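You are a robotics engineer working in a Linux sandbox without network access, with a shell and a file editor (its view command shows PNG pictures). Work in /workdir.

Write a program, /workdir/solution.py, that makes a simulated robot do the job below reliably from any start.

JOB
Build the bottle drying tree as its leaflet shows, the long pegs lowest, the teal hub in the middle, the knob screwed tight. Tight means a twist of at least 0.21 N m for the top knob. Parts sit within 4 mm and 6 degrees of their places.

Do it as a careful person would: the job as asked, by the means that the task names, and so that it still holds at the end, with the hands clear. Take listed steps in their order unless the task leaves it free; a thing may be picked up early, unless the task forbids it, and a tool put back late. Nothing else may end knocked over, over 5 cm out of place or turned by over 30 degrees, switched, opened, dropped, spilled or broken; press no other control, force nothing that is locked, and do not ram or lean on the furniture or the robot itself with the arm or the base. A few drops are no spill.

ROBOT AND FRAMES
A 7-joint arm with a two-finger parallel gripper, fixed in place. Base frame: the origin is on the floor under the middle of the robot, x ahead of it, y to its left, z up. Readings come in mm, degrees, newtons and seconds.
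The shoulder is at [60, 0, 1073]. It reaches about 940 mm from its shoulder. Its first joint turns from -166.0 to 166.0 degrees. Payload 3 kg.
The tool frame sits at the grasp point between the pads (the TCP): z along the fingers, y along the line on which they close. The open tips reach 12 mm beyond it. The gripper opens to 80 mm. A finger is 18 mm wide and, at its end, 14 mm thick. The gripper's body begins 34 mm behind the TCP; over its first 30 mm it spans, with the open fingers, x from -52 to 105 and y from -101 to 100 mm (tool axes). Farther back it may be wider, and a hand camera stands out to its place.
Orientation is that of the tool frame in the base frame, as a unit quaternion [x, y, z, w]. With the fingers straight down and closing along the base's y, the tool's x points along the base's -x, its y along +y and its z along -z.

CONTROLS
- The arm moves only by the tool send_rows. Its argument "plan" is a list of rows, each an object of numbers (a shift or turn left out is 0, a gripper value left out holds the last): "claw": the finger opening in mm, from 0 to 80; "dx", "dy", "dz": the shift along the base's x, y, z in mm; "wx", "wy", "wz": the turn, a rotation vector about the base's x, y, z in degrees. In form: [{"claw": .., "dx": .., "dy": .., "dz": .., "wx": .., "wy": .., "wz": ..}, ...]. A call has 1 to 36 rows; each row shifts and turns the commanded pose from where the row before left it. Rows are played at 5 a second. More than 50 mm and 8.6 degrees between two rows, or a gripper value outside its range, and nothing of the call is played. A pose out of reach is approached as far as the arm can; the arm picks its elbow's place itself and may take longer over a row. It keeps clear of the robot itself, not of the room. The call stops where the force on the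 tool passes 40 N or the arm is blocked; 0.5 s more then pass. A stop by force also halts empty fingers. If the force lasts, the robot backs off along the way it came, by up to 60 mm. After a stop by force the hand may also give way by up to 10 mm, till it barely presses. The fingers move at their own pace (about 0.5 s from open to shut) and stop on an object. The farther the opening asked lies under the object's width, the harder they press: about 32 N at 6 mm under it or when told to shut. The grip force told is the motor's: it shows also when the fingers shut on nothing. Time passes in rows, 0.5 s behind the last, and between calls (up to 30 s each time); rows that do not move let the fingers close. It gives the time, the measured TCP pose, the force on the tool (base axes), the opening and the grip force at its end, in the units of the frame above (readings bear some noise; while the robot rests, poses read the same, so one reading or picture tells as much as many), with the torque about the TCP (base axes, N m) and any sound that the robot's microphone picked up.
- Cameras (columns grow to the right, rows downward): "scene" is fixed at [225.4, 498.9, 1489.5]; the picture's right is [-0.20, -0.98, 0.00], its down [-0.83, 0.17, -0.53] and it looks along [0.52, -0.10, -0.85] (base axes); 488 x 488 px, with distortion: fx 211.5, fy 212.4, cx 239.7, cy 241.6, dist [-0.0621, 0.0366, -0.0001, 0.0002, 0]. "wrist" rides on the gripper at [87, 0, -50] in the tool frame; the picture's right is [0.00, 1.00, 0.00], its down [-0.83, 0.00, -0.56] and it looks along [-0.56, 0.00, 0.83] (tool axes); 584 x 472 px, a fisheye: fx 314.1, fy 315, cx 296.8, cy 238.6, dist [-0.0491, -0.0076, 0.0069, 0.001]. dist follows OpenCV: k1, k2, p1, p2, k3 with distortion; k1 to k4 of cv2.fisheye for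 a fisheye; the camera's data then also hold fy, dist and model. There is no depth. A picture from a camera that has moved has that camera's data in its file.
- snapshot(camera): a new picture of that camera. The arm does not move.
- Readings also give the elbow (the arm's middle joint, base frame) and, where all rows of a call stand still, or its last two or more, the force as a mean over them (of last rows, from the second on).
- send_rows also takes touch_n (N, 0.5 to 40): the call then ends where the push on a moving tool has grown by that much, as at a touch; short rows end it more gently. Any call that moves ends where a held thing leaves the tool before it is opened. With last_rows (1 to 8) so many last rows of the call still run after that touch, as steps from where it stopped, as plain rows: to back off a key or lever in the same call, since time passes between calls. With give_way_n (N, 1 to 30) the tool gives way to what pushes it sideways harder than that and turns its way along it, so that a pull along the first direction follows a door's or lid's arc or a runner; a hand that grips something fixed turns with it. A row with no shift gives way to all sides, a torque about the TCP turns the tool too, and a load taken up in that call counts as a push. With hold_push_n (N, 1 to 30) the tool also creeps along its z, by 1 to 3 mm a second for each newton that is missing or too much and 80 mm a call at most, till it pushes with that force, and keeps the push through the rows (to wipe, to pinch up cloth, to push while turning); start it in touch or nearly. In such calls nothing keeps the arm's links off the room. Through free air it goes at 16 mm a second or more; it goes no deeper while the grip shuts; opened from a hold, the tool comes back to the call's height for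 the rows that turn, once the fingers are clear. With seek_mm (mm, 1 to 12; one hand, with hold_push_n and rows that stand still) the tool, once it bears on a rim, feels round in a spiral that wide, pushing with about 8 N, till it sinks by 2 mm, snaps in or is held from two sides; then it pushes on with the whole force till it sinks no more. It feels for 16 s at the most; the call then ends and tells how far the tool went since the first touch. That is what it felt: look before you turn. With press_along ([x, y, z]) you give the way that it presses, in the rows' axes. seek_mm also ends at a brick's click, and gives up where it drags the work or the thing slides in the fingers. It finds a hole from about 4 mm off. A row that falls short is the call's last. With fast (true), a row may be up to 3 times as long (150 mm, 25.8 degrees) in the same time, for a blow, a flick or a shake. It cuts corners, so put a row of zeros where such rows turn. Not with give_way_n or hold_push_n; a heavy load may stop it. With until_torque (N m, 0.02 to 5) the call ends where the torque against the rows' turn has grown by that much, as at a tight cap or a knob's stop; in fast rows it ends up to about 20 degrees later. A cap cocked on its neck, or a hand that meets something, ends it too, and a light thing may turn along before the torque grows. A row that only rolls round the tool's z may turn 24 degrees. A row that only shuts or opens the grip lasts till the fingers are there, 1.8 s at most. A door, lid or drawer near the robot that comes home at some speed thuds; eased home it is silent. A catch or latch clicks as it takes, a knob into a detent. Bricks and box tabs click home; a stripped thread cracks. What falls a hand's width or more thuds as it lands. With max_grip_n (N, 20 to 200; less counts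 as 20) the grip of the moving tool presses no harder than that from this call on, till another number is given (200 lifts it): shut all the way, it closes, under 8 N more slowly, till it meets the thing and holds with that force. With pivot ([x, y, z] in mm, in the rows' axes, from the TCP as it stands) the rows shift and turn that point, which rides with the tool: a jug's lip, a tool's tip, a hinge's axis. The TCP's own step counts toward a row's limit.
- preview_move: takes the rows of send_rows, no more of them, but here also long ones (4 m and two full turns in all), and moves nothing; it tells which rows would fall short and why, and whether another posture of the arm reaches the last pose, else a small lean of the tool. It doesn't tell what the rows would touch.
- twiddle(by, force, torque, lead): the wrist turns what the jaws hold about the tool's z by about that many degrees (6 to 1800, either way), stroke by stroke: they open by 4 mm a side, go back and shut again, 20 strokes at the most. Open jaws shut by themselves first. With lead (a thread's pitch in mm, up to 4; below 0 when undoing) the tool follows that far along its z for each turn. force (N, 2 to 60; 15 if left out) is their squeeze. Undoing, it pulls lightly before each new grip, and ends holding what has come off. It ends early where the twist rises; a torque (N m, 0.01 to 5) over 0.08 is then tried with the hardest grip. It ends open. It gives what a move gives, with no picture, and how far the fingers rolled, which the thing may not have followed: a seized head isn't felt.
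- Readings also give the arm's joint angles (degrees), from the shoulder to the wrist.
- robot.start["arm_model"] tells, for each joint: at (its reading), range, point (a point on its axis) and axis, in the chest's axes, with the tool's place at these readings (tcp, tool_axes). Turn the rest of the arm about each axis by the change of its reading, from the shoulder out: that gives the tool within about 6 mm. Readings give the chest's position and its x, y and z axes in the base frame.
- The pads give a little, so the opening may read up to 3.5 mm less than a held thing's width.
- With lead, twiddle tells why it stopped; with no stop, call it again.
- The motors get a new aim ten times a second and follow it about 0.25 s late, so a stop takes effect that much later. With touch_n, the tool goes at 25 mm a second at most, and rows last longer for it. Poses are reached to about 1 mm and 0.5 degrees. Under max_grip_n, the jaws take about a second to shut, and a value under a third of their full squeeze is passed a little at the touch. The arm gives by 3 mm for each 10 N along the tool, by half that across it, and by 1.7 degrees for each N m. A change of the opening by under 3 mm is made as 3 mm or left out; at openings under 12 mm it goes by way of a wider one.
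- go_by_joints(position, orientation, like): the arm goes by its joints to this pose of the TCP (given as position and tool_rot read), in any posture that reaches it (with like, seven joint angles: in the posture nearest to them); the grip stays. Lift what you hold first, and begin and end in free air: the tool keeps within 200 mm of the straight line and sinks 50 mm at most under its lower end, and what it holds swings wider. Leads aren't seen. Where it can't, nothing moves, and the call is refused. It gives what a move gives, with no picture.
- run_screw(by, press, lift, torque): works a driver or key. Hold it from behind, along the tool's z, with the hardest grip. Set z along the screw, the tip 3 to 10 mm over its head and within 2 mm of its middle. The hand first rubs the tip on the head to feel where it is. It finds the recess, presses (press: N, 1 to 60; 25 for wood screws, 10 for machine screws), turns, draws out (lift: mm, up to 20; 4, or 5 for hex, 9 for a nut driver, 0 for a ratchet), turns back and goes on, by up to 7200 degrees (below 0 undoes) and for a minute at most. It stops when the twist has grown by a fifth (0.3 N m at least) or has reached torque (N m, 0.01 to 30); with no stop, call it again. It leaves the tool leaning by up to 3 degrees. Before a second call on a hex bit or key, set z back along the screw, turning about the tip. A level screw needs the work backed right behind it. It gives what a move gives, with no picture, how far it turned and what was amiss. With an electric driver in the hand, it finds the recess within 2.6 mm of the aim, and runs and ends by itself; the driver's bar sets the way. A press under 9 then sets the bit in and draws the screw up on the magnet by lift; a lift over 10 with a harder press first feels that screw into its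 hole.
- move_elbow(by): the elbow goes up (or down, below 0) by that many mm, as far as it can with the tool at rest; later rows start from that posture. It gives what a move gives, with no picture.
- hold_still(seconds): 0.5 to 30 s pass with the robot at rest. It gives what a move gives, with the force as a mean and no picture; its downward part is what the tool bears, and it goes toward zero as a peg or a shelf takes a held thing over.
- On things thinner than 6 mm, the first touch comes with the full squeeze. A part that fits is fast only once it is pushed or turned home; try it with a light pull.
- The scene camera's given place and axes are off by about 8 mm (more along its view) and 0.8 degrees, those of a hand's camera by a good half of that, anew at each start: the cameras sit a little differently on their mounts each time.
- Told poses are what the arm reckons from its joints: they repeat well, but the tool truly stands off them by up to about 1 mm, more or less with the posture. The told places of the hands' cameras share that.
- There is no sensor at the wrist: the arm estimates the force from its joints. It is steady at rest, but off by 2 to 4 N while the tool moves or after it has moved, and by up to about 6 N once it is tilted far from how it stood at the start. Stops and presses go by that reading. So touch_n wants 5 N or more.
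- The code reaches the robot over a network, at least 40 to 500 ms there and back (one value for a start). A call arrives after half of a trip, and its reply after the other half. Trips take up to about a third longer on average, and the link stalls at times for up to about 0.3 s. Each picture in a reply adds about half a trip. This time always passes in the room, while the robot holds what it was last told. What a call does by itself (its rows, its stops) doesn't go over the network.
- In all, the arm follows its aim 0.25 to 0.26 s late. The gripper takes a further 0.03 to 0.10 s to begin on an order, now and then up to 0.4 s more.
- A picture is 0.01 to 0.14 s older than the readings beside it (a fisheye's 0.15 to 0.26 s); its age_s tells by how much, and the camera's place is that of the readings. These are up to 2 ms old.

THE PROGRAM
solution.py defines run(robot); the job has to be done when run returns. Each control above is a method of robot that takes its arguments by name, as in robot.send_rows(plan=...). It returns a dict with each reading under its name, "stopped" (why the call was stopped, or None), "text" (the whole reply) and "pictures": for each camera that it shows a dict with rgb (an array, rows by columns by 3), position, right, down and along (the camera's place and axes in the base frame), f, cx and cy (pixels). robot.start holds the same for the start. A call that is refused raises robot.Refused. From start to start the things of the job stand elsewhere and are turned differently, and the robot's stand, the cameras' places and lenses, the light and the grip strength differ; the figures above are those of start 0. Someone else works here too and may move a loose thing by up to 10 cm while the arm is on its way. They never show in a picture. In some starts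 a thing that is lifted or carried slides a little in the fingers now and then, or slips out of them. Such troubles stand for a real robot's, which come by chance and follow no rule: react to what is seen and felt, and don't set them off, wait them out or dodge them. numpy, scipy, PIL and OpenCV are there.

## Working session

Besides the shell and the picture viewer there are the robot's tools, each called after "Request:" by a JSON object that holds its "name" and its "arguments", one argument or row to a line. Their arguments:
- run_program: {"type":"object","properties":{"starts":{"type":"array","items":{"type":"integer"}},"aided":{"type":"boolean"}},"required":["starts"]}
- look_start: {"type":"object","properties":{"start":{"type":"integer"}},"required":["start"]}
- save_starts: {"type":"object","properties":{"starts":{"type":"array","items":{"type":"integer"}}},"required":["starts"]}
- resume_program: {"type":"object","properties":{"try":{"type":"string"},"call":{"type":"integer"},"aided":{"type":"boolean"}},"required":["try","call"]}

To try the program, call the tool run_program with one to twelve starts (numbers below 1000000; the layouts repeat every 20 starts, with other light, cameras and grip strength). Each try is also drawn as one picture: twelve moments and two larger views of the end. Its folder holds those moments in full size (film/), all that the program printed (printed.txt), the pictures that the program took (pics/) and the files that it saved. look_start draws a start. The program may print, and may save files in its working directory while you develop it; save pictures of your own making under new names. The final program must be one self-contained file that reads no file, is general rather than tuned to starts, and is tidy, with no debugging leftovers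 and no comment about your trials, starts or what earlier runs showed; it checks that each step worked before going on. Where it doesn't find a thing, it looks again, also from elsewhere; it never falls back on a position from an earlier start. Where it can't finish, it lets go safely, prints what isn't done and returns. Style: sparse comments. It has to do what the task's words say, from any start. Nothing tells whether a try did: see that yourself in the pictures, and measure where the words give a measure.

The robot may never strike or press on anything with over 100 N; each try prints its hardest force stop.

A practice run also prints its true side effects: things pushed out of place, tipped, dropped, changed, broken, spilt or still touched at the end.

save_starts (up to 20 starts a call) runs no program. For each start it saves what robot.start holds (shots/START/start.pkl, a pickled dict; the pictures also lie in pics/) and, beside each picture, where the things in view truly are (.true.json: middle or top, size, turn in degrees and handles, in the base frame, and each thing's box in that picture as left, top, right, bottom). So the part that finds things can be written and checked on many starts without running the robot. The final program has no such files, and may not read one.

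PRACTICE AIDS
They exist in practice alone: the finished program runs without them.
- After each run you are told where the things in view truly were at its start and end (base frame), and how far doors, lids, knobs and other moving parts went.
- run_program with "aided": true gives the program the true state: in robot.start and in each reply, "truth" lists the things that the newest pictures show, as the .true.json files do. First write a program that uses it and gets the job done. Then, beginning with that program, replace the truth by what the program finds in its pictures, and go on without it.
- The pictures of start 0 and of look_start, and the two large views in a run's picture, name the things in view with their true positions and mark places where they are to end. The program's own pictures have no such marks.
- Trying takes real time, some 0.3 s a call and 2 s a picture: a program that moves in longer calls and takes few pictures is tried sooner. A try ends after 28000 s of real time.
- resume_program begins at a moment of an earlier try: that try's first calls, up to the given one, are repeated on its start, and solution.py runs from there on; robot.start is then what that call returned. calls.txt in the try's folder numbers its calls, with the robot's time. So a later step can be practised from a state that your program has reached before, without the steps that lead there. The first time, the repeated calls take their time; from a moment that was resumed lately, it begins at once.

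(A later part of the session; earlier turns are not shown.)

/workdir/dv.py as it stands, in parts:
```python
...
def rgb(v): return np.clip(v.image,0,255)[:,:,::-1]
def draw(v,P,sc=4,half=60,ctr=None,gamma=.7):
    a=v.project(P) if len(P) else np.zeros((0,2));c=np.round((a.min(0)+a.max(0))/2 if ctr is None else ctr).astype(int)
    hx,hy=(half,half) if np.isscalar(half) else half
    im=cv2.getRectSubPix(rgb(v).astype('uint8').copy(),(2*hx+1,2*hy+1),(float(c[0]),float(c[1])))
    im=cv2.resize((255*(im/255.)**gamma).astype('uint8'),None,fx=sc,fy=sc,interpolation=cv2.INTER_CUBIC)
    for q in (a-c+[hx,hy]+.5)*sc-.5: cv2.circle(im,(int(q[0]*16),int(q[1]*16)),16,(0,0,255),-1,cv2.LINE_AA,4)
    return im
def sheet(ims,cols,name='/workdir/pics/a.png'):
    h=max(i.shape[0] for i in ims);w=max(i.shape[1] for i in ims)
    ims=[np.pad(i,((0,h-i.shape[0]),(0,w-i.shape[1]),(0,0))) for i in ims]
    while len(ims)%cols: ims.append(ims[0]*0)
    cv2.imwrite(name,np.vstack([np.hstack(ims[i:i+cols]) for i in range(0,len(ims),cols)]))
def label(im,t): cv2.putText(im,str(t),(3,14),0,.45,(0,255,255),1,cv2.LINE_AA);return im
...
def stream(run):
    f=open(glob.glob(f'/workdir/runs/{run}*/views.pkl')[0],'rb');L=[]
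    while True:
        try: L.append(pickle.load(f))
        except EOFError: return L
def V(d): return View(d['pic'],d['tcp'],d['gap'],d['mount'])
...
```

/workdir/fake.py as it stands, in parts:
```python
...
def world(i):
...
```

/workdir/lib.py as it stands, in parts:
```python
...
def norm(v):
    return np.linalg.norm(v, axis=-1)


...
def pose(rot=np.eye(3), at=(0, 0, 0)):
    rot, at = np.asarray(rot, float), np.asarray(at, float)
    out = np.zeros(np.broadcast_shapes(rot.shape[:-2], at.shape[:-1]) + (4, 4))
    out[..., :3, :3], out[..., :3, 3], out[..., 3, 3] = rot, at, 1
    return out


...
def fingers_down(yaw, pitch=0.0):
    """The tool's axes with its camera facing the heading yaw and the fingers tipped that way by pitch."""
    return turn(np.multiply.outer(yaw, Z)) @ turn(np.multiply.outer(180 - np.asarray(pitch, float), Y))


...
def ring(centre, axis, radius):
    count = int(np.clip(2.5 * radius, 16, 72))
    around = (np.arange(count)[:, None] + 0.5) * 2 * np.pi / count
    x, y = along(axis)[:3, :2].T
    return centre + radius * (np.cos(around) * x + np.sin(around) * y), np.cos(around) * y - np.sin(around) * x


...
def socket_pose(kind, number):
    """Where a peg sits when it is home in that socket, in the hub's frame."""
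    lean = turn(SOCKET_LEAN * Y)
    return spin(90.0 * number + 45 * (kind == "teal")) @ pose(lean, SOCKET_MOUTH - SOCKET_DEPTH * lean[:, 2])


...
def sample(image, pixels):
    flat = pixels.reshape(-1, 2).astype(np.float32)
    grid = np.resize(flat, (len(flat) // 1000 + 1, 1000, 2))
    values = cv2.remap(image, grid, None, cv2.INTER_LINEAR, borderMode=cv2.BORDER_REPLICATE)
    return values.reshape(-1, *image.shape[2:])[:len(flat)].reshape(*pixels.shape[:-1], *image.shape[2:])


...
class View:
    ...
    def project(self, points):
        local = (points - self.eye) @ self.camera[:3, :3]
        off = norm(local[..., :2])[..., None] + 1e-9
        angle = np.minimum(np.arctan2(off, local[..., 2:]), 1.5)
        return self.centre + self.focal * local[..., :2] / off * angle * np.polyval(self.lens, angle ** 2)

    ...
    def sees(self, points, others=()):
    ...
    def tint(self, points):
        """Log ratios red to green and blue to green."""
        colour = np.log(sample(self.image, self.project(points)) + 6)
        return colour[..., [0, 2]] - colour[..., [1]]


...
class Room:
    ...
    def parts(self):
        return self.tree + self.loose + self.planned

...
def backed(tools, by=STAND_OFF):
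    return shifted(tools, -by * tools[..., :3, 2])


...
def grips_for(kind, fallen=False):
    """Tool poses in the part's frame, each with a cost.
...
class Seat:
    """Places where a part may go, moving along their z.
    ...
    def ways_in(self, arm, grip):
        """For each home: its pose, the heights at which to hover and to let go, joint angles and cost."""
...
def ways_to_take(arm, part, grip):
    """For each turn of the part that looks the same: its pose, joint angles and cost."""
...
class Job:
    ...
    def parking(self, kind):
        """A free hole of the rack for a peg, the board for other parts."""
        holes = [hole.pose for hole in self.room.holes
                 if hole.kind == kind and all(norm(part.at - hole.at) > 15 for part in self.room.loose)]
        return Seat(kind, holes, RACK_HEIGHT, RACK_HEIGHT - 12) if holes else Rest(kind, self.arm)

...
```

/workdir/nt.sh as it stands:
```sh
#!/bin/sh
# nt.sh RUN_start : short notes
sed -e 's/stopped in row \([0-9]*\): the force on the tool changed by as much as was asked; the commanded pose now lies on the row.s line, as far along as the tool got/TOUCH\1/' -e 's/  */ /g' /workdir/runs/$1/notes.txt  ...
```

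```bash
cd /workdir && ./nt.sh 018_start60 150 | head -90
```

```text
 23 19 v5 calibrated [562.3 505.8 762.2] -44.04 0.77
 23 19 v5 search
 40 31 v9 searched {}
 41 31 v9 take white [349.7 527.1 761.7] tilt 0 pitch -57
 50 42 v10 refit white 1 [-2.7 -1.2 0.1] 0.0 s0.11 c0.33 
 59 50 v11 refit white 2 [-5.8 0.3 -0.1] 0.0 s0.05 c0.33 
 63 55 v12 refit white 3 [-1.8 -1.6 0.2] 0.0 s0.05 c0.30 
 63 55 v12 TROUBLE Trouble('the white hub was no longer where it had been')
 67 60 v13 refit white 1 [ 0.3 -0.1 -0.5] 0.0 -0.1 s0.08 c0.41 
 71 62 v14 refit white 2 [ 0.1 -0.3 -0.3] 0.1 -0.0 s0.06 c0.53 
 74 67 v15 refit white 3 [ 0. -0.4 -0.1] 0.1 -0.1 s0.03 c0.65 
 74 67 v15 search
 92 86 v20 refit white 1 [ 0. -0.4 -0.1] 0.0 s0.89 c0.98 true d[0.5 0.2 0.1] yaw -3
 92 86 v20 searched {}
 93 86 v20 take white [452.1 643.7 762.4] tilt 0 pitch 0
 98 92 v21 refit white 1 [ 1.5 -0.5 -0.4] 0.0 s0.87 c1.00 true d[-0.6 -0.1 -0. ] yaw -1
 108 98 v22 hand white [0.1 0.2 0.4] [0.2 0.3 0.4] 0.84 36.00 true d[-1.4 0.9 0.3] yaw -1
 108 98 v22 put Seat [ 0. 0. 22.]
 115 104 v23 hand white [ 0.2 -0. -0. ] [ 0.1 0. -0. ] 0.82 36.00 true d[-0.9 0.8 0.8] yaw 0
 115 104 v23 drift [ 0.5 -0.6 -0. ]
 132 115 v23 in at 103.0
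 134 115 v23 ! None ['heard: thud'] [-1. 1.2 1.3] [563.1 505.7 930.9] 65.90 q3 24
 136 118 v24 refit white 1 [ 0.4 -0. -0.9] 0.1 0.2 s0.80 c0.49 true d[-0.7 0.2 0.7] yaw 0
 139 118 v24 take knob [686.4 412.4 762.2] tilt 0 pitch 0
 145 124 v25 refit knob 1 [ 1.2 -1. 0.2] 0.0 s0.83 c1.00 true d[-0.5 0.5 -0.3] yaw -10
 153 131 v26 hand knob [ 0.3 -0.1 0.1] [ 0.3 -0.1 0.1] 0.73 30.10 true d[-1.3 0.7 -0.2] yaw -10
 153 131 v26 put Rest [-129.4 125.1 0. ]
 163 136 v27 hand knob [ 0.1 -0. -0.2] [ 0.2 -0. -0.2] 0.80 30.10 true d[-1.8 0. -0.2] yaw 5
 171 139 v27 ! TOUCH h=0.3 [-0.3 -0.8 1.8] [432.5 631.4 776.5] 30.00 q3 7
 171 141 v27 in at 0.3
 179 144 v27 take long [293. 675.4 762.2] tilt 0 pitch -42
 187 155 v28 refit long 1 [ 1.5 -0.6 0. ] 0.1 s0.83 c1.00 true d[-1.5 0.2 -0.7] yaw -1
 195 161 v29 hand long [ 0.2 -0.5 0.1] [ 0. -0.4 0. ] 0.72 11.90 true d[-1.6 0.6 -0.2] yaw -1
 195 161 v29 put Seat [17.6 18.4 33.3]
 204 167 v30 hand long [-0.1 -0.2 0.1] [-0.2 0.2 0.1] 0.64 11.90 true d[-1.1 -0.5 0.1] yaw 40
 204 167 v30 drift [ 0.6 -0.1 -0. ]
 216 174 v30 in at -0.9
 222 177 v31 refit long 1 [ 0.1 -0.1 -0.6] 0.6 s0.67 c0.97 true d[-1. -0.1 0.1] yaw 41
 222 177 v31 refit white 1 [ 0.6 -0.3 -0.5] 0.1 0.7 s0.72 c0.40 true d[-0.9 0.5 0.3] yaw 1
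 235 177 v31 take long [324.8 707.6 762.1] tilt 0 pitch -32
 243 188 v32 refit long 1 [ 1.4 -1.2 0. ] 0.0 s0.72 c1.00 true d[-1.2 0.6 -0.7] yaw -1
 252 195 v33 hand long [ 0.5 -0.4 -0.2] [ 0.3 0.3 -0.3] 0.75 11.80 true d[-1.5 0.6 -0.4] yaw -1
 252 195 v33 put Seat [-17.5 -18.5 33.3]
 261 201 v34 hand long [-0.1 0.2 -0. ] [0.2 0. 0.1] 0.63 11.80 true d[-0.1 0.6 0.1] yaw 0
 261 201 v34 drift [-0.2 -0.2 -0. ]
 277 204 v34 ! TOUCH h=-0.1 [-2.1 -0.6 1.4] [508.6 446.7 873.8] 11.80 q3 -18
 277 209 v34 in at -0.3
 282 211 v35 refit long 1 [-0.3 0.6 0.4] 0.7 s0.67 c1.00 true d[ 0.2 -0.6 -0.9] yaw -1
 283 211 v35 refit white 1 [ 0.4 -0.7 -0.3] 0.1 0.5 s0.73 c0.44 true d[-0.6 0.9 0.2] yaw 0
 293 211 v35 take long [356.5 675.1 762.5] tilt 0 pitch 0
 300 220 v36 refit long 1 [ 0.2 -0.1 -0. ] 0.0 s0.74 c1.00 true d[ 0.3 0. -0.9] yaw -1
 308 226 v37 hand long [-0. 0.3 0.3] [-0.1 0.3 0.3] 0.53 12.00 true d[ 0.6 -0.3 -0.6] yaw -1
 308 226 v37 put Seat [ 18.5 -17.6 33.3]
 317 233 v38 hand long [ 0.2 -0.1 -0.1] [ 0.1 0. -0.1] 0.76 12.00 true d[ 0.8 0. -1. ] yaw 40
 317 233 v38 drift [-0.4 0.1 -0. ]
 333 241 v38 in at 0.1
 340 244 v39 refit long 1 [-0.6 0.5 -0.7] 0.3 s0.80 c1.00 true d[ 0.7 -0.9 0.2] yaw 38
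 340 244 v39 refit white 1 [-0.2 0.5 0.1] 0.0 0.2 s0.71 c0.46 true d[-0.1 -0.3 -0.2] yaw 0
 342 244 v39 take long [325. 643.2 762.1] tilt 0 pitch -10
 350 253 v40 refit long 1 [ 1. -0.5 0. ] 0.0 s0.61 c1.00 true d[-1. 0.3 -0.7] yaw -1
 359 259 v41 hand long [-0. 0.5 0. ] [-0.1 0.6 0. ] 0.61 11.90 true d[-0.5 1.2 -0.3] yaw -2
 359 259 v41 put Seat [-18.4 17.6 33.3]
 366 263 v42 hand long [ 0.5 -0.2 0.1] [ 0.1 0.1 -0. ] 0.71 11.80 true d[-0.7 1.1 -1.1] yaw -40
 366 263 v42 drift [ 1.4 0.3 -0. ]
 385 266 v42 ! TOUCH h=-0.5 [0.1 0.3 2. ] [503.3 563.4 875.3] 11.80 q3 -8
 385 271 v42 in at -0.0
 393 274 v43 refit long 1 [ 1.8 0.1 -0.4] 0.7 s0.71 c1.00 true d[-1.6 0.5 -0.1] yaw -41
 393 274 v43 refit white 1 [0.8 0. 0.1] 0.1 -0.6 s0.68 c0.46 true d[-1.1 0.2 -0.2] yaw -1
 393 274 v43 take teal [412.7 423. 761.3] tilt 0 pitch -57
 398 278 v44 refit teal 1 [ 1.3 -0.7 0.4] 0.1 s0.89 c0.94 true d[-1. 0.7 0.2] yaw 18
 408 285 v45 hand teal [ 0.4 0.2 -0.4] [ 0.4 0.3 -0.4] 0.90 35.80 true d[-0.6 1. 0.2] yaw 18
 408 285 v45 put Seat [ 0. 0. 74.]
 416 290 v46 hand teal [0.1 0. 0. ] [ 0. 0. -0.] 0.84 35.80 true d[-0.6 0.4 -0.2] yaw 0
 416 290 v46 drift [-0.3 -0.4 -0. ]
 442 302 v46 in at 40.5
 447 305 v47 refit teal 1 [ 0.4 -1.1 0.4] 0.0 -1.0 s0.82 c0.36 true d[-0.7 0.3 -0.6] yaw -1
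 453 312 v48 refit teal 2 [ 0.3 -0.9 -1. ] 0.3 -1.1 s0.75 c0.48 true d[-0.6 0.1 0.9] yaw -1
 482 312 v48 take short [685.9 212.1 761.9] tilt 0 pitch -32
 495 326 v49 refit short 1 [0.6 0.9 0. ] 0.0 s0.76 c1.00 true d[-0.4 -1. 0.1] yaw -1
 508 333 v50 hand short [ 0.2 0.1 -0.6] [-0.1 0.5 -0.8] 0.77 12.00 true d[-0.6 -0.4 0.2] yaw -1
 508 333 v50 put Seat [ 0.1 25.5 85.3]
 529 348 v51 hand short [ 0.2 0.3 -0. ] [ 0.1 0.1 -0.1] 0.71 12.00 true d[-1.2 -0.5 -0.4] yaw 44
 529 348 v51 drift [ 0.8 -0.3 -0. ]
 547 356 v51 in at -0.5
 555 359 v52 refit short 1 [-0.2 0.4 0.3] 0.8 s0.92 c0.16 true d[-1.2 -0.4 -1. ] yaw 43
 564 368 v53 refit short 2 [-1.1 -0.4 -0.8] 0.7 s0.76 c0.51 true d[-0.3 0.4 0.1] yaw 43
 564 368 v53 refit teal 1 [ 0.6 -0.6 -0.8] 0.1 -0.0 s0.80 c0.46 true d[-0.9 -0.2 0.6] yaw 0
 578 368 v53 take short [653.9 244.2 762. ] tilt 0 pitch 36
 589 382 v54 refit short 1 [ 0.6 0.9 -0.7] 0.0 s0.63 c1.00 true d[-0.6 -1. 0.7] yaw -1
 601 388 v55 hand short [ 1.2 0.2 -1. ] [ 0.8 0.5 -0.7] 0.63 11.90 true d[0. 0.2 0.9] yaw -1
```

```bash
cd /workdir && ./nt.sh 018_start70 130 | sed -n '/inspect/,$p' | head -48; for s in 60 61 62 63 64 65 66 67 69 71; do ./nt.sh 018_start$s 130 | sed -n '/inspect/,$p' | grep refit | awk '{for(i=1;i<=NF;i++) if($i ~ /^[sc]-?[0-9]\./) printf "%s ", $i; printf "|"}'; echo; done
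```

```text
1739 901 v92 inspect
1752 916 v95 refit long 3 [ 1.1 -0.1 -0.6] 0.7 s0.53 c1.00 true d[ 0.1 -0.1 -0.1] yaw 8
1752 916 v95 refit long 3 [-0.3 0.4 -0.7] 0.5 s0.58 c0.96 true d[ 0.2 -0.4 -0. ] yaw -15
1752 916 v95 refit long 3 [-0.2 -0.6 -0.8] 0.6 s0.60 c1.00 true d[ 1.2 -0.5 0.1] yaw 8
1752 916 v95 refit long 3 [-0.1 0.5 -1.2] 1.0 s0.63 c1.00 true d[ 0.3 -0.5 0.6] yaw 13
1753 916 v95 refit short 3 [ 0.4 0.4 -0.7] 0.8 s0.48 c0.93 true d[ 0.5 -0.3 -0.2] yaw 36
1753 916 v95 refit short 3 [-0.4 0.7 -0.2] 0.7 s0.54 c1.00 true d[ 0.4 0.1 -0.7] yaw -39
1753 916 v95 refit short 3 [-0.3 0.5 -0.6] 0.5 s0.55 c0.88 true d[ 0.6 -0.6 -0.3] yaw 43
1753 916 v95 refit short 3 [-0.6 0.4 -0.9] 0.5 s0.54 c0.82 true d[ 0.8 -0.2 -0. ] yaw 44
1753 916 v95 refit short 3 [ 0.3 0.9 -0.7] 1.3 s0.52 c1.00 true d[-0.1 0.1 -0.2] yaw -28
1753 916 v95 refit short 3 [-0.2 0.4 -0.6] 1.2 s0.57 c0.36 true d[ 0.2 -0.5 -0.2] yaw -28
1757 921 v96 refit short 4 [-0.4 0.3 -0.6] 0.7 s0.55 c0.32 true d[ 0.3 -0.4 -0.3] yaw -28
1762 927 v97 refit short 5 [-0.3 0.3 -0.7] 0.8 s0.54 c0.43 true d[ 0.3 -0.5 -0.2] yaw -28
1762 927 v97 refit short 3 [-0.6 0.6 -0.2] 1.0 s0.60 c1.00 true d[ 0.6 0.4 -0.6] yaw -28
1762 927 v97 refit short 3 [-0.6 0.2 -0.2] 0.3 s0.60 c0.81 true d[ 0.7 -0.3 -0.7] yaw -1
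1762 927 v97 search
1802 967 v106 fallen short [505.4 378.6 963. ] (array([524.6, 399. , 934.5]), 38, 'true d[ 0.4 -1. 0.5] yaw -28')
1802 967 v106 searched {}
1806 967 v106 take short [544.2 419.1 899.3] tilt 39 pitch -32
1814 979 v107 refit short 1 [-0.3 -1. 0.5] 0.7 s0.74 c1.00 true d[0.7 0. 0. ] yaw -28
1830 986 v108 hand short [ 2.2 -0.8 -0.5] [ 0.4 0.1 -1.6] 0.62 11.80 true d[ 1.1 -0.2 -0.2] yaw -26
1830 986 v108 put Seat [ 123.8 -293.3 -0.6]
1840 992 v109 hand short [ 0.2 0.4 -0.2] [ 0.3 -0.2 -0.1] 0.71 11.70 true d[ 0. -0.4 -1.2] yaw -18
1862 996 v109 ! TOUCH h=1.1 [-1.2 0.7 2. ] [654.2 173.3 822.1] 11.70 q3 -4
1862 1001 v109 in at 0.9
1868 1004 v109 take short [653.8 173.1 762. ] tilt 0 pitch -32
1871 1007 v110 refit short 1 [ 0.9 0.5 -0. ] 0.0 s0.80 c1.00 true d[ 0.3 -0.6 0. ] yaw -18
1884 1014 v111 hand short [ 0.4 -0.7 -0.6] [ 0.5 -0.1 -0.5] 0.73 11.70 true d[ 0.6 -0.9 -1. ] yaw -19
1884 1014 v111 put Seat [-18. -18. 137.3]
1893 1020 v112 hand short [ 0.2 0.2 -0.2] [ 0.1 -0.1 -0.3] 0.59 11.70 true d[ 1.6 0.5 -0.7] yaw -28
1893 1020 v112 drift [-0.6 0.1 0. ]
1913 1025 v112 ! TOUCH h=0.4 [-2.9 1.1 0.5] [518.1 392.5 949.4] 11.70 q3 11
1913 1029 v112 in at 0.1
1921 1032 v113 refit short 1 [-1.1 -0. -0.2] 0.7 s0.53 c1.00 true d[ 0.1 -0.1 -0.7] yaw -28
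1922 1032 v113 refit white 1 [-0.4 -0.1 0.2] 0.2 1.3 s0.67 c0.28 true d[ 0.5 0.1 -0.5] yaw 0
1922 1032 v113 inspect
1933 1044 v116 refit long 3 [ 1. -0.2 -0.5] 0.5 s0.53 c1.00 true d[ 0.1 -0. -0.2] yaw 8
1933 1044 v116 refit long 3 [-0.8 0.7 -1.1] 0.5 s0.59 c0.95 true d[ 0.7 -0.6 0.4] yaw -15
1934 1044 v116 refit long 3 [-1.5 -1.1 -0.2] 1.4 s0.58 c1.00 true d[ 0.5 -0. -0.5] yaw 7
1934 1044 v116 refit long 3 [-0.8 -0.7 -0.3] 0.4 s0.61 c1.00 true d[ 1. -0.2 -0.3] yaw 13
1934 1044 v116 refit short 3 [ 0.1 0.5 -0.4] 0.7 s0.48 c0.93 true d[ 0.8 -0.4 -0.5] yaw 36
1934 1044 v116 refit short 3 [-0.3 1. -0.1] 0.9 s0.53 c1.00 true d[ 0.3 -0.2 -0.8] yaw -31
1934 1044 v116 refit short 3 [-0.7 0.6 -0.6] 0.8 s0.55 c0.87 true d[-0.1 0.2 -0.3] yaw 36
1934 1044 v116 refit short 3 [-0.7 -0. -1.6] 0.2 s0.53 c0.84 true d[0.9 0.2 0.7] yaw 36
1934 1044 v116 refit short 3 [ 0.8 0.2 -0.5] 1.2 s0.52 c1.00 true d[-0.1 0.3 -0.4] yaw -28
1934 1044 v116 refit short 3 [-0.1 1.1 -0. ] 1.4 s0.59 c1.00 true d[ 0.6 0.5 -0.9] yaw -28
1935 1044 v116 refit short 3 [-0.9 -0.6 -0.3] 0.7 s0.63 c0.79 true d[ 0.6 -0. -0.6] yaw -14
1935 1044 v116 refit short 3 [-0.9 0.7 -0.8] 1.6 s0.57 c0.35 true d[-0.7 -0.4 -0. ] yaw -28
s0.52 c1.00 |s0.57 c0.95 |s0.66 c1.00 |s0.59 c0.92 |s0.56 c1.00 |s0.56 c0.98 |s0.59 c0.96 |s0.49 c0.83 |s0.59 c1.00 |s0.64 c0.63 |s0.66 c1.00 |s0.64 c0.89 |
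s0.56 c1.00 |s0.55 c0.99 |s0.59 c1.00 |s0.73 c1.00 |s0.57 c1.00 |s0.56 c1.00 |s0.54 c0.79 |s0.56 c0.97 |s0.57 c1.00 |s0.61 c0.63 |s0.64 c1.00 |s0.66 c0.94 |
s0.52 c1.00 |s0.54 c0.94 |s0.65 c0.99 |s0.52 c1.00 |s0.49 c1.00 |s0.53 c1.00 |s0.51 c0.99 |s0.52 c0.94 |s0.56 c1.00 |s0.59 c0.63 |s0.63 c1.00 |s0.64 c0.96 |
s0.58 c1.00 |s0.50 c1.00 |s0.62 c1.00 |s0.59 c0.95 |s0.54 c0.88 |s0.52 c0.92 |s0.54 c1.00 |s0.50 c0.94 |s0.57 c0.39 |s0.57 c0.38 |s0.55 c0.46 |s0.56 c1.00 |s0.64 c1.00 |s0.63 c0.85 |
s0.57 c1.00 |s0.62 c0.98 |s0.65 c0.99 |s0.64 c1.00 |s0.59 c0.89 |s0.48 c0.97 |s0.54 c1.00 |s0.54 c0.84 |s0.61 c0.49 |s0.55 c1.00 |s0.67 c1.00 |s0.63 c0.87 |
s0.60 c1.00 |s0.54 c1.00 |s0.67 c1.00 |s0.61 c1.00 |s0.54 c0.92 |s0.56 c1.00 |s0.51 c1.00 |s0.54 c0.93 |s0.57 c1.00 |s0.61 c0.65 |s0.67 c1.00 |s0.68 c0.92 |
s0.57 c1.00 |s0.60 c0.97 |s0.61 c1.00 |s0.66 c0.98 |s0.55 c1.00 |s0.48 c0.97 |s0.52 c0.97 |s0.52 c0.92 |s0.54 c1.00 |s0.62 c0.59 |s0.65 c1.00 |s0.64 c0.89 |
s0.58 c0.97 |s0.52 c1.00 |s0.65 c0.99 |s0.60 c0.78 |s0.53 c0.79 |s0.56 c1.00 |s0.56 c0.96 |s0.53 c0.97 |s0.61 c0.51 |s0.57 c1.00 |s0.67 c1.00 |s0.65 c0.87 |
s0.52 c0.99 |s0.53 c1.00 |s0.56 c1.00 |s0.52 c1.00 |s0.42 c1.00 |s0.52 c0.99 |s0.54 c1.00 |s0.51 c1.00 |s0.63 c0.85 |s0.51 c1.00 |s0.63 c1.00 |s0.63 c0.99 |
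s0.54 c1.00 |s0.58 c0.99 |s0.63 c0.99 |s0.64 c1.00 |s0.59 c1.00 |s0.54 c0.96 |s0.60 c0.97 |s0.52 c0.93 |s0.54 c1.00 |s0.68 c0.66 |s0.64 c1.00 |s0.67 c0.86 |
```

```bash
cd /workdir && cat > t23.py <<'EOF'
from dv import *
run=sys.argv[1];L=stream(run);ims=[]
for i in map(int,sys.argv[2:]):
    v=V(L[i]);ims.append(label((255*(rgb(v)/255)**.8).astype('uint8').copy(),i))
sheet(ims,min(3,len(ims)))
EOF
python3 t23.py 018_start68 70 71 72
```

```text
(no output)
```

View /workdir/pics/a.png

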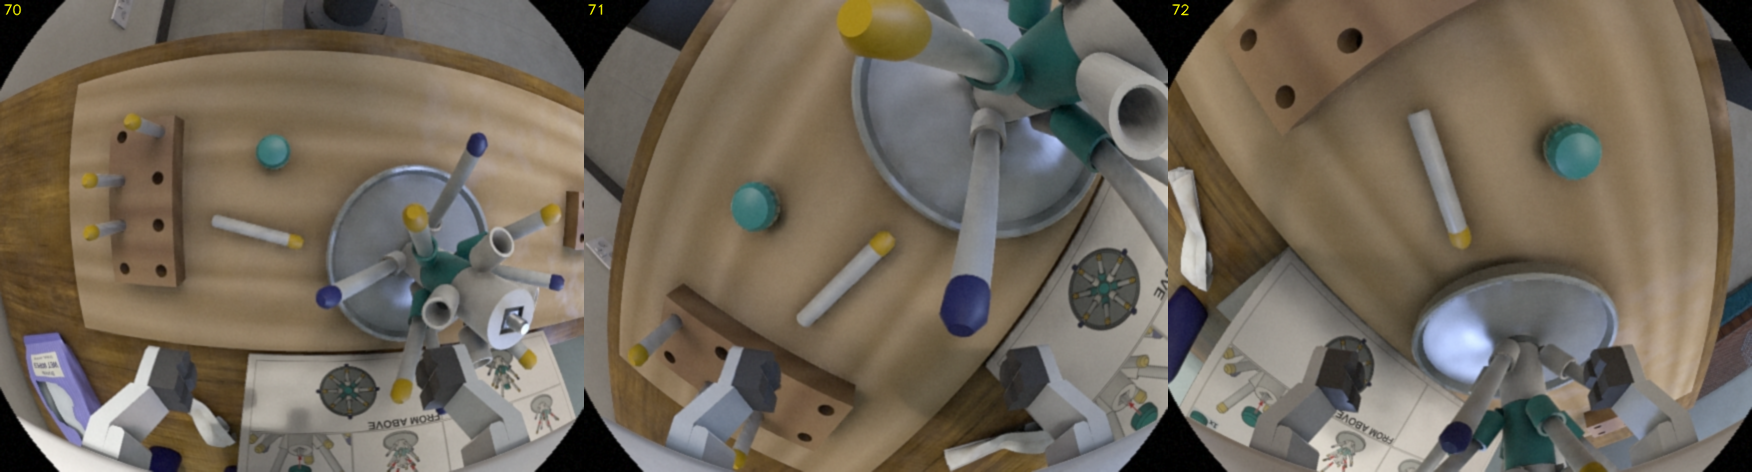

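```bash
cd /workdir && cat > t24.py <<'EOF'
from fake import *
def restore(run,i,layout):
    L=stream(run);job=world(layout);room=job.room;P=parts(L[i]);room.dish=P[0];room.origin=P[0].at;room.back=L[i]['back']
    room.holes=[p for p in parts(L[10]) if p.sunk==25];room.loose=P[1:];return job
if __name__=='__main__':
    job=restore('018_start68',73,8);arm=job.arm;room=job.room
    p=[p for p in room.loose if p.tilt>80][0];print(p.at,p.top,room.dish.at)
    rack=job.parking('short');hub=[h for h in room.loose if h.kind=='white'][-1]
    for g,c in grips_for('short',True)[22:]:
        o='%4.0f back %.1f'%(np.degrees(np.arctan2(-(g[:3,:3].T@Z)[0],-(g[:3,:3].T@Z)[2])),norm(g[:2,3]))
        print(o,'take %.0f'%ways_to_take(arm,p,g)[2].min(),'rack %.0f'%rack.ways_in(arm,g)[3].min(),[ '%.0f'%Seat('short',hub.pose@socket_pose('white',n),24,12).ways_in(arm,g)[3].min() for n in range(4)])
    for d in (25,35,45,55,65,75):
        print(d,['%.0f'%ways_to_take(arm,p,backed(pose(fingers_down(0,pi),(90-d)*Z),b))[2].min() for pi,b in ((90,7),(-90,7),(78,8.6),(-78,8.6),(68,9.4),(-68,9.4))])
EOF
python3 t24.py
```

```text
[644.3  306.29 767.69] [598.37 383.68 767.31] [526.75 470.23 762.04]
  90 back 0.0 take inf rack inf ['inf', 'inf', 'inf', 'inf']
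  90 back 7.0 take inf rack inf ['inf', 'inf', 'inf', 'inf']
  78 back 0.0 take inf rack inf ['inf', 'inf', 'inf', 'inf']
  78 back 8.4 take inf rack inf ['inf', '41', '50', '24']
  68 back 2.8 take inf rack inf ['8', '9', '4', '6']
  68 back 8.7 take inf rack inf ['8', '9', '1', '4']
 -90 back 0.0 take inf rack 19 ['inf', '35', 'inf', '36']
 -90 back 7.0 take inf rack 18 ['inf', '34', 'inf', '35']
 -78 back 0.0 take inf rack 5 ['30', '4', '28', '4']
 -78 back 8.4 take inf rack 1 ['9', '1', '9', '1']
 -68 back 2.8 take inf rack 3 ['6', '1', '6', '0']
 -68 back 8.7 take inf rack 1 ['2', '0', '2', '0']
25 ['inf', 'inf', 'inf', 'inf', 'inf', 'inf']
35 ['inf', 'inf', 'inf', 'inf', 'inf', 'inf']
45 ['49', 'inf', 'inf', 'inf', 'inf', 'inf']
55 ['18', 'inf', 'inf', 'inf', 'inf', 'inf']
65 ['inf', 'inf', 'inf', 'inf', 'inf', 'inf']
75 ['inf', 'inf', '59', 'inf', 'inf', 'inf']
```

```bash
cd /workdir && cat > t25.py <<'EOF'
from dv import *
L=stream('018_start70');P=parts(L[93]);p=[q for q in P if q.kind=='short' and norm(q.middle-[524,398,935])<8][0];ims=[]
pts=np.vstack([ring(p.top-8*p.axis,a,2.5)[0] for a in (X,Y,Z)]);o=[q for q in P if q is not p]
for i in range(93,98):
    v=V(L[i]);s=v.sees(pts,o);print(i,s.mean(),(v.tint(pts)-L[i]['board']).mean(0),sample(v.image,v.project(pts)).mean(0),L[i]['board'])
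    ims.append(draw(v,pts,3,50))
sheet(ims,5)
EOF
python3 t25.py
```

```text
93 1.0 [-0.03 -0.11] [111.8   91.49  60.11] [ 0.22 -0.3 ]
94 1.0 [ 0.03 -0.63] [100.59  77.64  30.49] [ 0.22 -0.3 ]
95 1.0 [ 0.01 -0.48] [121.49  95.75  45.48] [ 0.22 -0.3 ]
96 1.0 [-0.02 -0.11] [120.62  98.47  64.58] [ 0.22 -0.3 ]
97 1.0 [ 0.05 -0.84] [109.62  83.14  25.76] [ 0.22 -0.3 ]
```

View /workdir/pics/a.png

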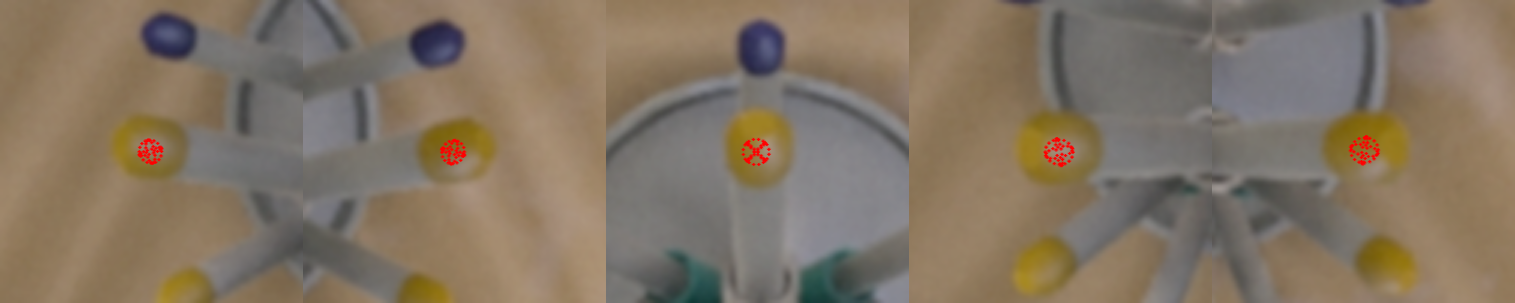

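```bash
cd /workdir && wc -l src/*.py && cat build.sh && cat src/a_base.py src/b_shapes.py
```

```text
  162 src/a_base.py
  186 src/b_shapes.py
  164 src/c_vision.py
  176 src/d_arm.py
  233 src/e_finding.py
  140 src/f_planning.py
  444 src/g_job.py
 1505 total
#!/bin/sh
# build.sh [extra files]: src/*.py -> solution.py (extra files are appended for development only)
cd /workdir && cat src/[a-z]_*.py > lib.py && cat lib.py "$@" > solution.py && python3 -c "import solution"
"""Builds the bottle drying tree: hubs onto the post, pegs into their sockets, the knob screwed tight.

Lengths are mm and angles degrees. Poses are 4 x 4 matrices; a part's origin is the middle of its foot
and its z runs along its axis.
"""
from contextlib import contextmanager, suppress

import cv2
import numpy as np
from scipy.spatial.distance import cdist
from scipy.spatial.transform import Rotation

X, Y, Z = np.eye(3)

BENCH = 762.0
HUB_RADIUS, HUB_HEIGHT, BORE = 18.0, 52.0, 7.5
SOCKET_LEAN, SOCKET_DEPTH, SOCKET_OUTER, SOCKET_INNER = 35.0, 24.0, 9.5, 7.3
SOCKET_MOUTH = np.array([39.25, 0.0, 31.0])
PEG_RADIUS, CAP_RADIUS, CAP_LENGTH = 6.0, 6.5, 14.0
KNOB_RADIUS, KNOB_HEIGHT, THREAD_LEAD = 15.0, 22.0, 1.25
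DISH_RADIUS, DISH_HEIGHT, COLLAR, POST, POST_HEIGHT, STUD_TOP = 90.0, 20.0, 22.0, 7.0, 173.0, 190.0
RACK_HEIGHT = 25.0
LENGTH = {"white": HUB_HEIGHT, "teal": HUB_HEIGHT, "long": 125.0, "short": 90.0, "knob": KNOB_HEIGHT, "dish": STUD_TOP}
WIDTH = {"white": 2 * HUB_RADIUS, "teal": 2 * HUB_RADIUS, "long": 2 * PEG_RADIUS, "short": 2 * PEG_RADIUS,
         "knob": 2 * KNOB_RADIUS}
HUBS, PEGS = ("white", "teal"), ("long", "short")
NAME = {"white": "white hub", "teal": "teal hub", "long": "long peg", "short": "short peg", "knob": "knob"}
TIERS = ("white", "long"), ("teal", "short"), ("white", "short")


class Trouble(Exception):
    """A step did not work out."""


# ---------------------------------------------------------------- geometry

def unit(v):
    v = np.asarray(v, float)
    return v / (np.linalg.norm(v, axis=-1, keepdims=True) + 1e-12)


def norm(v):
    return np.linalg.norm(v, axis=-1)


def turn(vector):
    return Rotation.from_rotvec(np.radians(vector)).as_matrix()


def turn_of(matrix):
    return np.degrees(Rotation.from_matrix(matrix).as_rotvec())


def pose(rot=np.eye(3), at=(0, 0, 0)):
    rot, at = np.asarray(rot, float), np.asarray(at, float)
    out = np.zeros(np.broadcast_shapes(rot.shape[:-2], at.shape[:-1]) + (4, 4))
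    out[..., :3, :3], out[..., :3, 3], out[..., 3, 3] = rot, at, 1
    return out


def inverse(t):
    rot = np.swapaxes(t[..., :3, :3], -1, -2)
    return pose(rot, -(rot @ t[..., :3, 3:])[..., 0])


def carry(t, points):
    return points @ np.swapaxes(t[..., :3, :3], -1, -2) + t[..., None, :3, 3]


def shifted(t, by):
    return pose(t[..., :3, :3], t[..., :3, 3] + by)


def spin(angle):
    return pose(turn(np.multiply.outer(angle, Z)))


def turned_about(point, vector):
    return pose(at=point) @ pose(turn(vector)) @ pose(at=-point)


def angle_between(a, b):
    return np.degrees(np.arccos(np.clip(np.sum(unit(a) * unit(b), -1), -1, 1)))


def heading(v):
    return np.degrees(np.arctan2(v[..., 1], v[..., 0]))


def upright(t, at):
    return shifted(spin(heading(t[:3, 0])), at)


def along(axis, at=(0, 0, 0)):
    axis = unit(axis)
    side = unit(np.cross(Y if abs(axis[1]) < 0.9 else X, axis))
    return pose(np.column_stack([side, np.cross(axis, side), axis]), at)


def fingers_down(yaw, pitch=0.0):
    """The tool's axes with its camera facing the heading yaw and the fingers tipped that way by pitch."""
    return turn(np.multiply.outer(yaw, Z)) @ turn(np.multiply.outer(180 - np.asarray(pitch, float), Y))


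def between(a, b, shares):
    shares = np.asarray(shares, float)[:, None]
    rot = turn(shares * turn_of(b[:3, :3] @ a[:3, :3].T)) @ a[:3, :3]
    return pose(rot, a[:3, 3] + shares * (b[:3, 3] - a[:3, 3]))


def apart(a, b):
    return norm(a[:3, 3] - b[:3, 3]), norm(turn_of(a[:3, :3] @ b[:3, :3].T))


class Kinematics:
    """Joint angles for tool poses, with the elbow kept high."""

    def __init__(self, start):
        model = start["arm_model"]
        chest = pose(np.array(start["chest axes"]).T, start["chest position"])
        self.zero = np.array(model["at"])
        self.low, self.high = np.array(model["range"]).T
        self.points = carry(chest, np.array(model["point"]))
        self.axes = unit(np.array(model["axis"]) @ chest[:3, :3].T)
        self.tool = pose(Rotation.from_quat(start["tool_rot"]).as_matrix(), start["position"])
        self.shoulder = self.points[0]

    def forward(self, q):
        t, points, axes = pose(at=np.zeros((len(q), 3))), [], []
        for i, (point, axis) in enumerate(zip(self.points, self.axes)):
            points.append(carry(t, point[None])[:, 0])
            axes.append(t[:, :3, :3] @ axis)
            rot = turn(np.outer(q[:, i] - self.zero[i], axis))
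            t = t @ pose(rot, point - rot @ point)
        return t @ self.tool, np.stack(points, 1), np.stack(axes, 1)

    def seed(self, tools):
        wrist = tools[:, :3, 3] - 207 * tools[:, :3, 2] - self.shoulder
        q = np.tile([0.0, 10, 0, 115, 0, 55, 0], (len(tools), 1))
        q[:, 0] = heading(wrist)
        facing = self.forward(q)[0]
        relative = Rotation.from_matrix(np.swapaxes(facing[:, :3, :3], 1, 2) @ tools[:, :3, :3]).as_quat()
        roll = np.degrees(2 * np.arctan2(relative[:, 2], relative[:, 3]))
        middle = (self.low[6] + self.high[6]) / 2
        q[:, 6] = (roll - middle + 180) % 360 - 180 + middle
        return q

    def solve(self, tools, q=None, rounds=22):
        """Joint angles, and how many degrees they keep from a limit or an awkward posture (< 0: no good)."""
        q = self.seed(tools) if q is None else np.array(q, float)
        free = [0, 1, 3, 4, 5, 6]
        for _ in range(rounds):
            now, points, axes = self.forward(q)
            miss = np.c_[tools[:, :3, 3] - now[:, :3, 3],
                         np.radians(turn_of(tools[:, :3, :3] @ np.swapaxes(now[:, :3, :3], 1, 2))) * 300]
            jac = np.concatenate([np.cross(axes, now[:, None, :3, 3] - points), axes * 300], 2)[:, free]
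            step = np.linalg.solve(jac @ np.swapaxes(jac, 1, 2) + 150 * np.eye(6), jac @ miss[..., None])[..., 0]
            step = np.degrees(step)
            q[:, free] += step / np.maximum(1, abs(step).max(1, keepdims=True) / 20)
        spare = np.minimum(q - self.low, self.high - q).min(1)
        spare = np.min([spare - 8, q[:, 3] - 42, q[:, 5] - 16, 115 - abs(q[:, 4])], axis=0)
        return q, np.where(norm(miss) < 3, spare, -90.0)


# ---------------------------------------------------------------- shapes

def ring(centre, axis, radius):
    count = int(np.clip(2.5 * radius, 16, 72))
    around = (np.arange(count)[:, None] + 0.5) * 2 * np.pi / count
    x, y = along(axis)[:3, :2].T
    return centre + radius * (np.cos(around) * x + np.sin(around) * y), np.cos(around) * y - np.sin(around) * x


def line(a, b, step=2.5):
    count = int(np.clip(norm(b - a) / step, 3, 36))
    return a + np.outer(np.linspace(0, 1, count + 2)[1:-1], b - a), np.tile(unit(b - a), (count, 1))


def corners(half, z):
    return np.array([[half, half, z], [-half, half, z], [-half, -half, z], [half, -half, z]])


def square(half, z):
    points = corners(half, z)
    return [line(points[i - 1], points[i], 2) for i in range(4)]


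def joined(curves):
    return tuple(np.concatenate(column) for column in zip(*curves))


def socket_pose(kind, number):
    """Where a peg sits when it is home in that socket, in the hub's frame."""
    lean = turn(SOCKET_LEAN * Y)
    return spin(90.0 * number + 45 * (kind == "teal")) @ pose(lean, SOCKET_MOUTH - SOCKET_DEPTH * lean[:, 2])


class Shape:
    """A part's sharp edges, its round bodies (rods: two ends, two radii) and balls that cover it."""

    def __init__(self, edges, rods, solids=(), balls=None):
        self.edges, self.rods = joined(edges), rods
        self.solids = [(a, b, min(radii)) for a, b, *radii in rods] + list(solids)
        self.balls = self.beads(self.solids) if balls is None else balls
        self.hull = np.vstack([0 * Z] + [ring(end, b - a, r)[0] for a, b, *radii in rods for end, r in zip((a, b), radii)])

    @staticmethod
    def beads(solids):
        return np.array([[*at, r] for a, b, r in solids if norm(b - a) > 0.7 * r for inset in [0.5 * r * unit(b - a)]
                         for at in np.linspace(a + inset, b - inset, int(norm(b - a) / r) + 1)])

    def outline(self, eye):
        curves = [self.edges]
        for a, b, at_a, at_b in self.rods:
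            axis = unit(b - a)
            height = (eye - a) @ axis
            out = eye - a - axis * height
            near = (at_a + (at_b - at_a) * height / norm(b - a)) / norm(out)
            for side in (1, -1) if abs(near) < 1 else ():
                way = near * unit(out) + side * np.sqrt(1 - near ** 2) * np.cross(axis, unit(out))
                curves.append(line(a + at_a * way, b + at_b * way))
        return joined(curves)


def turned_shape(profile):
    """A round part from its (radius, height) profile."""
    rods = [(z0 * Z, z1 * Z, r0, r1) for (r0, z0), (r1, z1) in zip(profile, profile[1:]) if z1 > z0]
    return Shape([ring(z * Z, Z, r) for r, z in profile], rods)


def hub_shape(kind):
    edges = [ring(HUB_HEIGHT * Z, Z, HUB_RADIUS), *square(BORE, HUB_HEIGHT)]
    rods = [(0 * Z, HUB_HEIGHT * Z, HUB_RADIUS, HUB_RADIUS)]
    for number in range(4):
        _, _, axis, foot = socket_pose(kind, number)[:3].T
        mouth = foot + SOCKET_DEPTH * axis
        edges += [ring(mouth, axis, SOCKET_OUTER), ring(mouth, axis, SOCKET_INNER)]
        rods.append((foot, mouth, SOCKET_OUTER, SOCKET_OUTER))
    return Shape(edges, rods)


def peg_shape(kind):
    top = LENGTH[kind]
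    return turned_shape([(PEG_RADIUS - 1.5, 0), (PEG_RADIUS, 2), (PEG_RADIUS, top - CAP_LENGTH),
                         (CAP_RADIUS, top - CAP_LENGTH), (CAP_RADIUS, top - 4), (3.8, top)])


def knob_shape():
    shape = turned_shape([(KNOB_RADIUS, 2.8), (KNOB_RADIUS + 0.7, 14), (12.8, KNOB_HEIGHT - 2)])
    shape.edges = joined([ring(2.8 * Z, Z, KNOB_RADIUS), ring(2.8 * Z, Z, 4.5), ring((KNOB_HEIGHT - 2) * Z, Z, 12.8)])
    shape.balls = np.array([[0, 0, KNOB_HEIGHT / 2, KNOB_RADIUS + 1]])
    return shape


def dish_shape():
    edges = [ring(DISH_HEIGHT * Z, Z, DISH_RADIUS), ring(DISH_HEIGHT * Z, Z, DISH_RADIUS - 5), ring(COLLAR * Z, Z, 18.5),
             ring(STUD_TOP * Z, Z, 3), *square(POST, POST_HEIGHT), *square(4.5, POST_HEIGHT + 3),
             *map(line, corners(POST, COLLAR), corners(POST, POST_HEIGHT))]
    stud = ((POST_HEIGHT + 3) * Z, (STUD_TOP - 1) * Z, 4.0, 4.0)
    rim = ring(10 * Z, Z, DISH_RADIUS - 9)[0][::2]
    balls = np.r_[np.c_[rim, np.full(len(rim), 11)], Shape.beads([(0 * Z, POST_HEIGHT * Z, 10.0), stud[:3]])]
    return Shape(edges, [stud], [(0 * Z, POST_HEIGHT * Z, POST)], balls)


SHAPES = {"dish": dish_shape(), "knob": knob_shape(), **{k: hub_shape(k) for k in HUBS}, **{k: peg_shape(k) for k in PEGS}}


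def hand_boxes(opening):
    """Fingers (the first four), body, side box, camera and its strut as [low corner, high corner] in tool axes."""
    half = opening / 2
    fingers = [[[-9, half, -10], [9, half + 14, 12]], [[-10, half + 2, -34], [10, half + 26, -10]]]
    mirrored = [[[a[0], -b[1], a[2]], [b[0], -a[1], b[2]]] for a, b in fingers]
    body = [[[-22, -101, -60], [22, 101, -34]], [[-32, -101, -110], [32, 101, -60]], [[-53, -24, -90], [-22, 24, -42]]]
    return np.array(fingers + mirrored + body + [[[76, -20, -86], [114, 20, -42]], [[32, -9, -102], [90, 9, -60]]], float)


class Part:
    """A thing at a pose; sunk is how much of its foot is hidden in a hole."""

    def __init__(self, kind, place, sunk=0.0, shape=None):
        self.kind, self.pose, self.sunk, self.shape = kind, place, sunk, shape or SHAPES[kind]

    def placed(self, place):
        return Part(self.kind, place, self.sunk, self.shape)

    @property
    def at(self):
        return self.pose[:3, 3]

    @property
    def axis(self):
        return self.pose[:3, 2]

    @property
    def top(self):
        return self.at + LENGTH[self.kind] * self.axis

    @property
    def middle(self):
        return (self.at + self.top) / 2

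    @property
    def tilt(self):
        return angle_between(self.axis, Z)

    @property
    def lowest(self):
        return carry(self.pose, self.shape.hull)[..., 2].min(-1)

    @property
    def fallen(self):
        return self.tilt > 8 or abs(self.at[2] - BENCH) > 3

    def balls(self):
        return np.c_[carry(self.pose, self.shape.balls[:, :3]), self.shape.balls[:, 3]]

    def covers(self, points, eye, margin):
        """Which of the points lie behind this part, grown by the margin, as seen from the eye."""
        back = inverse(self.pose)
        points, eye = carry(back, points), carry(back, eye[None])[0]
        ray, hidden = eye - points, np.zeros(len(points), bool)
        for a, b, radius in self.shape.solids:
            axis = unit(b - a)
            height, climb = (points - a) @ axis, ray @ axis + 1e-9
            start, run = points - a - np.outer(height, axis), ray - np.outer(climb, axis)
            size, mid = np.sum(run * run, 1) + 1e-9, -np.sum(start * run, 1)
            root = np.sqrt(np.maximum(mid ** 2 - size * (np.sum(start * start, 1) - (radius + margin) ** 2), 0))
            ends = np.sort([(-margin - height) / climb, (norm(b - a) + margin - height) / climb], axis=0)
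            enter = np.maximum(np.maximum((mid - root) / size, ends[0]), 0)
            hidden |= np.minimum(np.minimum((mid + root) / size, ends[1]), 1) > enter
        return hidden


def seated_peg(level, hub, number):
    """A peg as it rests in its socket, sagging a little."""
    sag = turned_about(SOCKET_DEPTH * Z, 3 * Y)
    return Part(TIERS[level][1], hub.pose @ socket_pose(hub.kind, number) @ sag, SOCKET_DEPTH)


def assembly(base, parts):
    """The base and the parts on it as one rigid thing."""
    edges, rods, solids = [], [], []
    for part in [base, *parts]:
        place = inverse(base.pose) @ part.pose
        edges.append((carry(place, part.shape.edges[0]), part.shape.edges[1] @ place[:3, :3].T))
        rods += [(*carry(place, np.array(rod[:2])), *rod[2:]) for rod in part.shape.rods]
        solids += [(*carry(place, np.array(solid[:2])), solid[2]) for solid in part.shape.solids[len(part.shape.rods):]]
    return Part(base.kind, base.pose, shape=Shape(edges, rods, solids))
```

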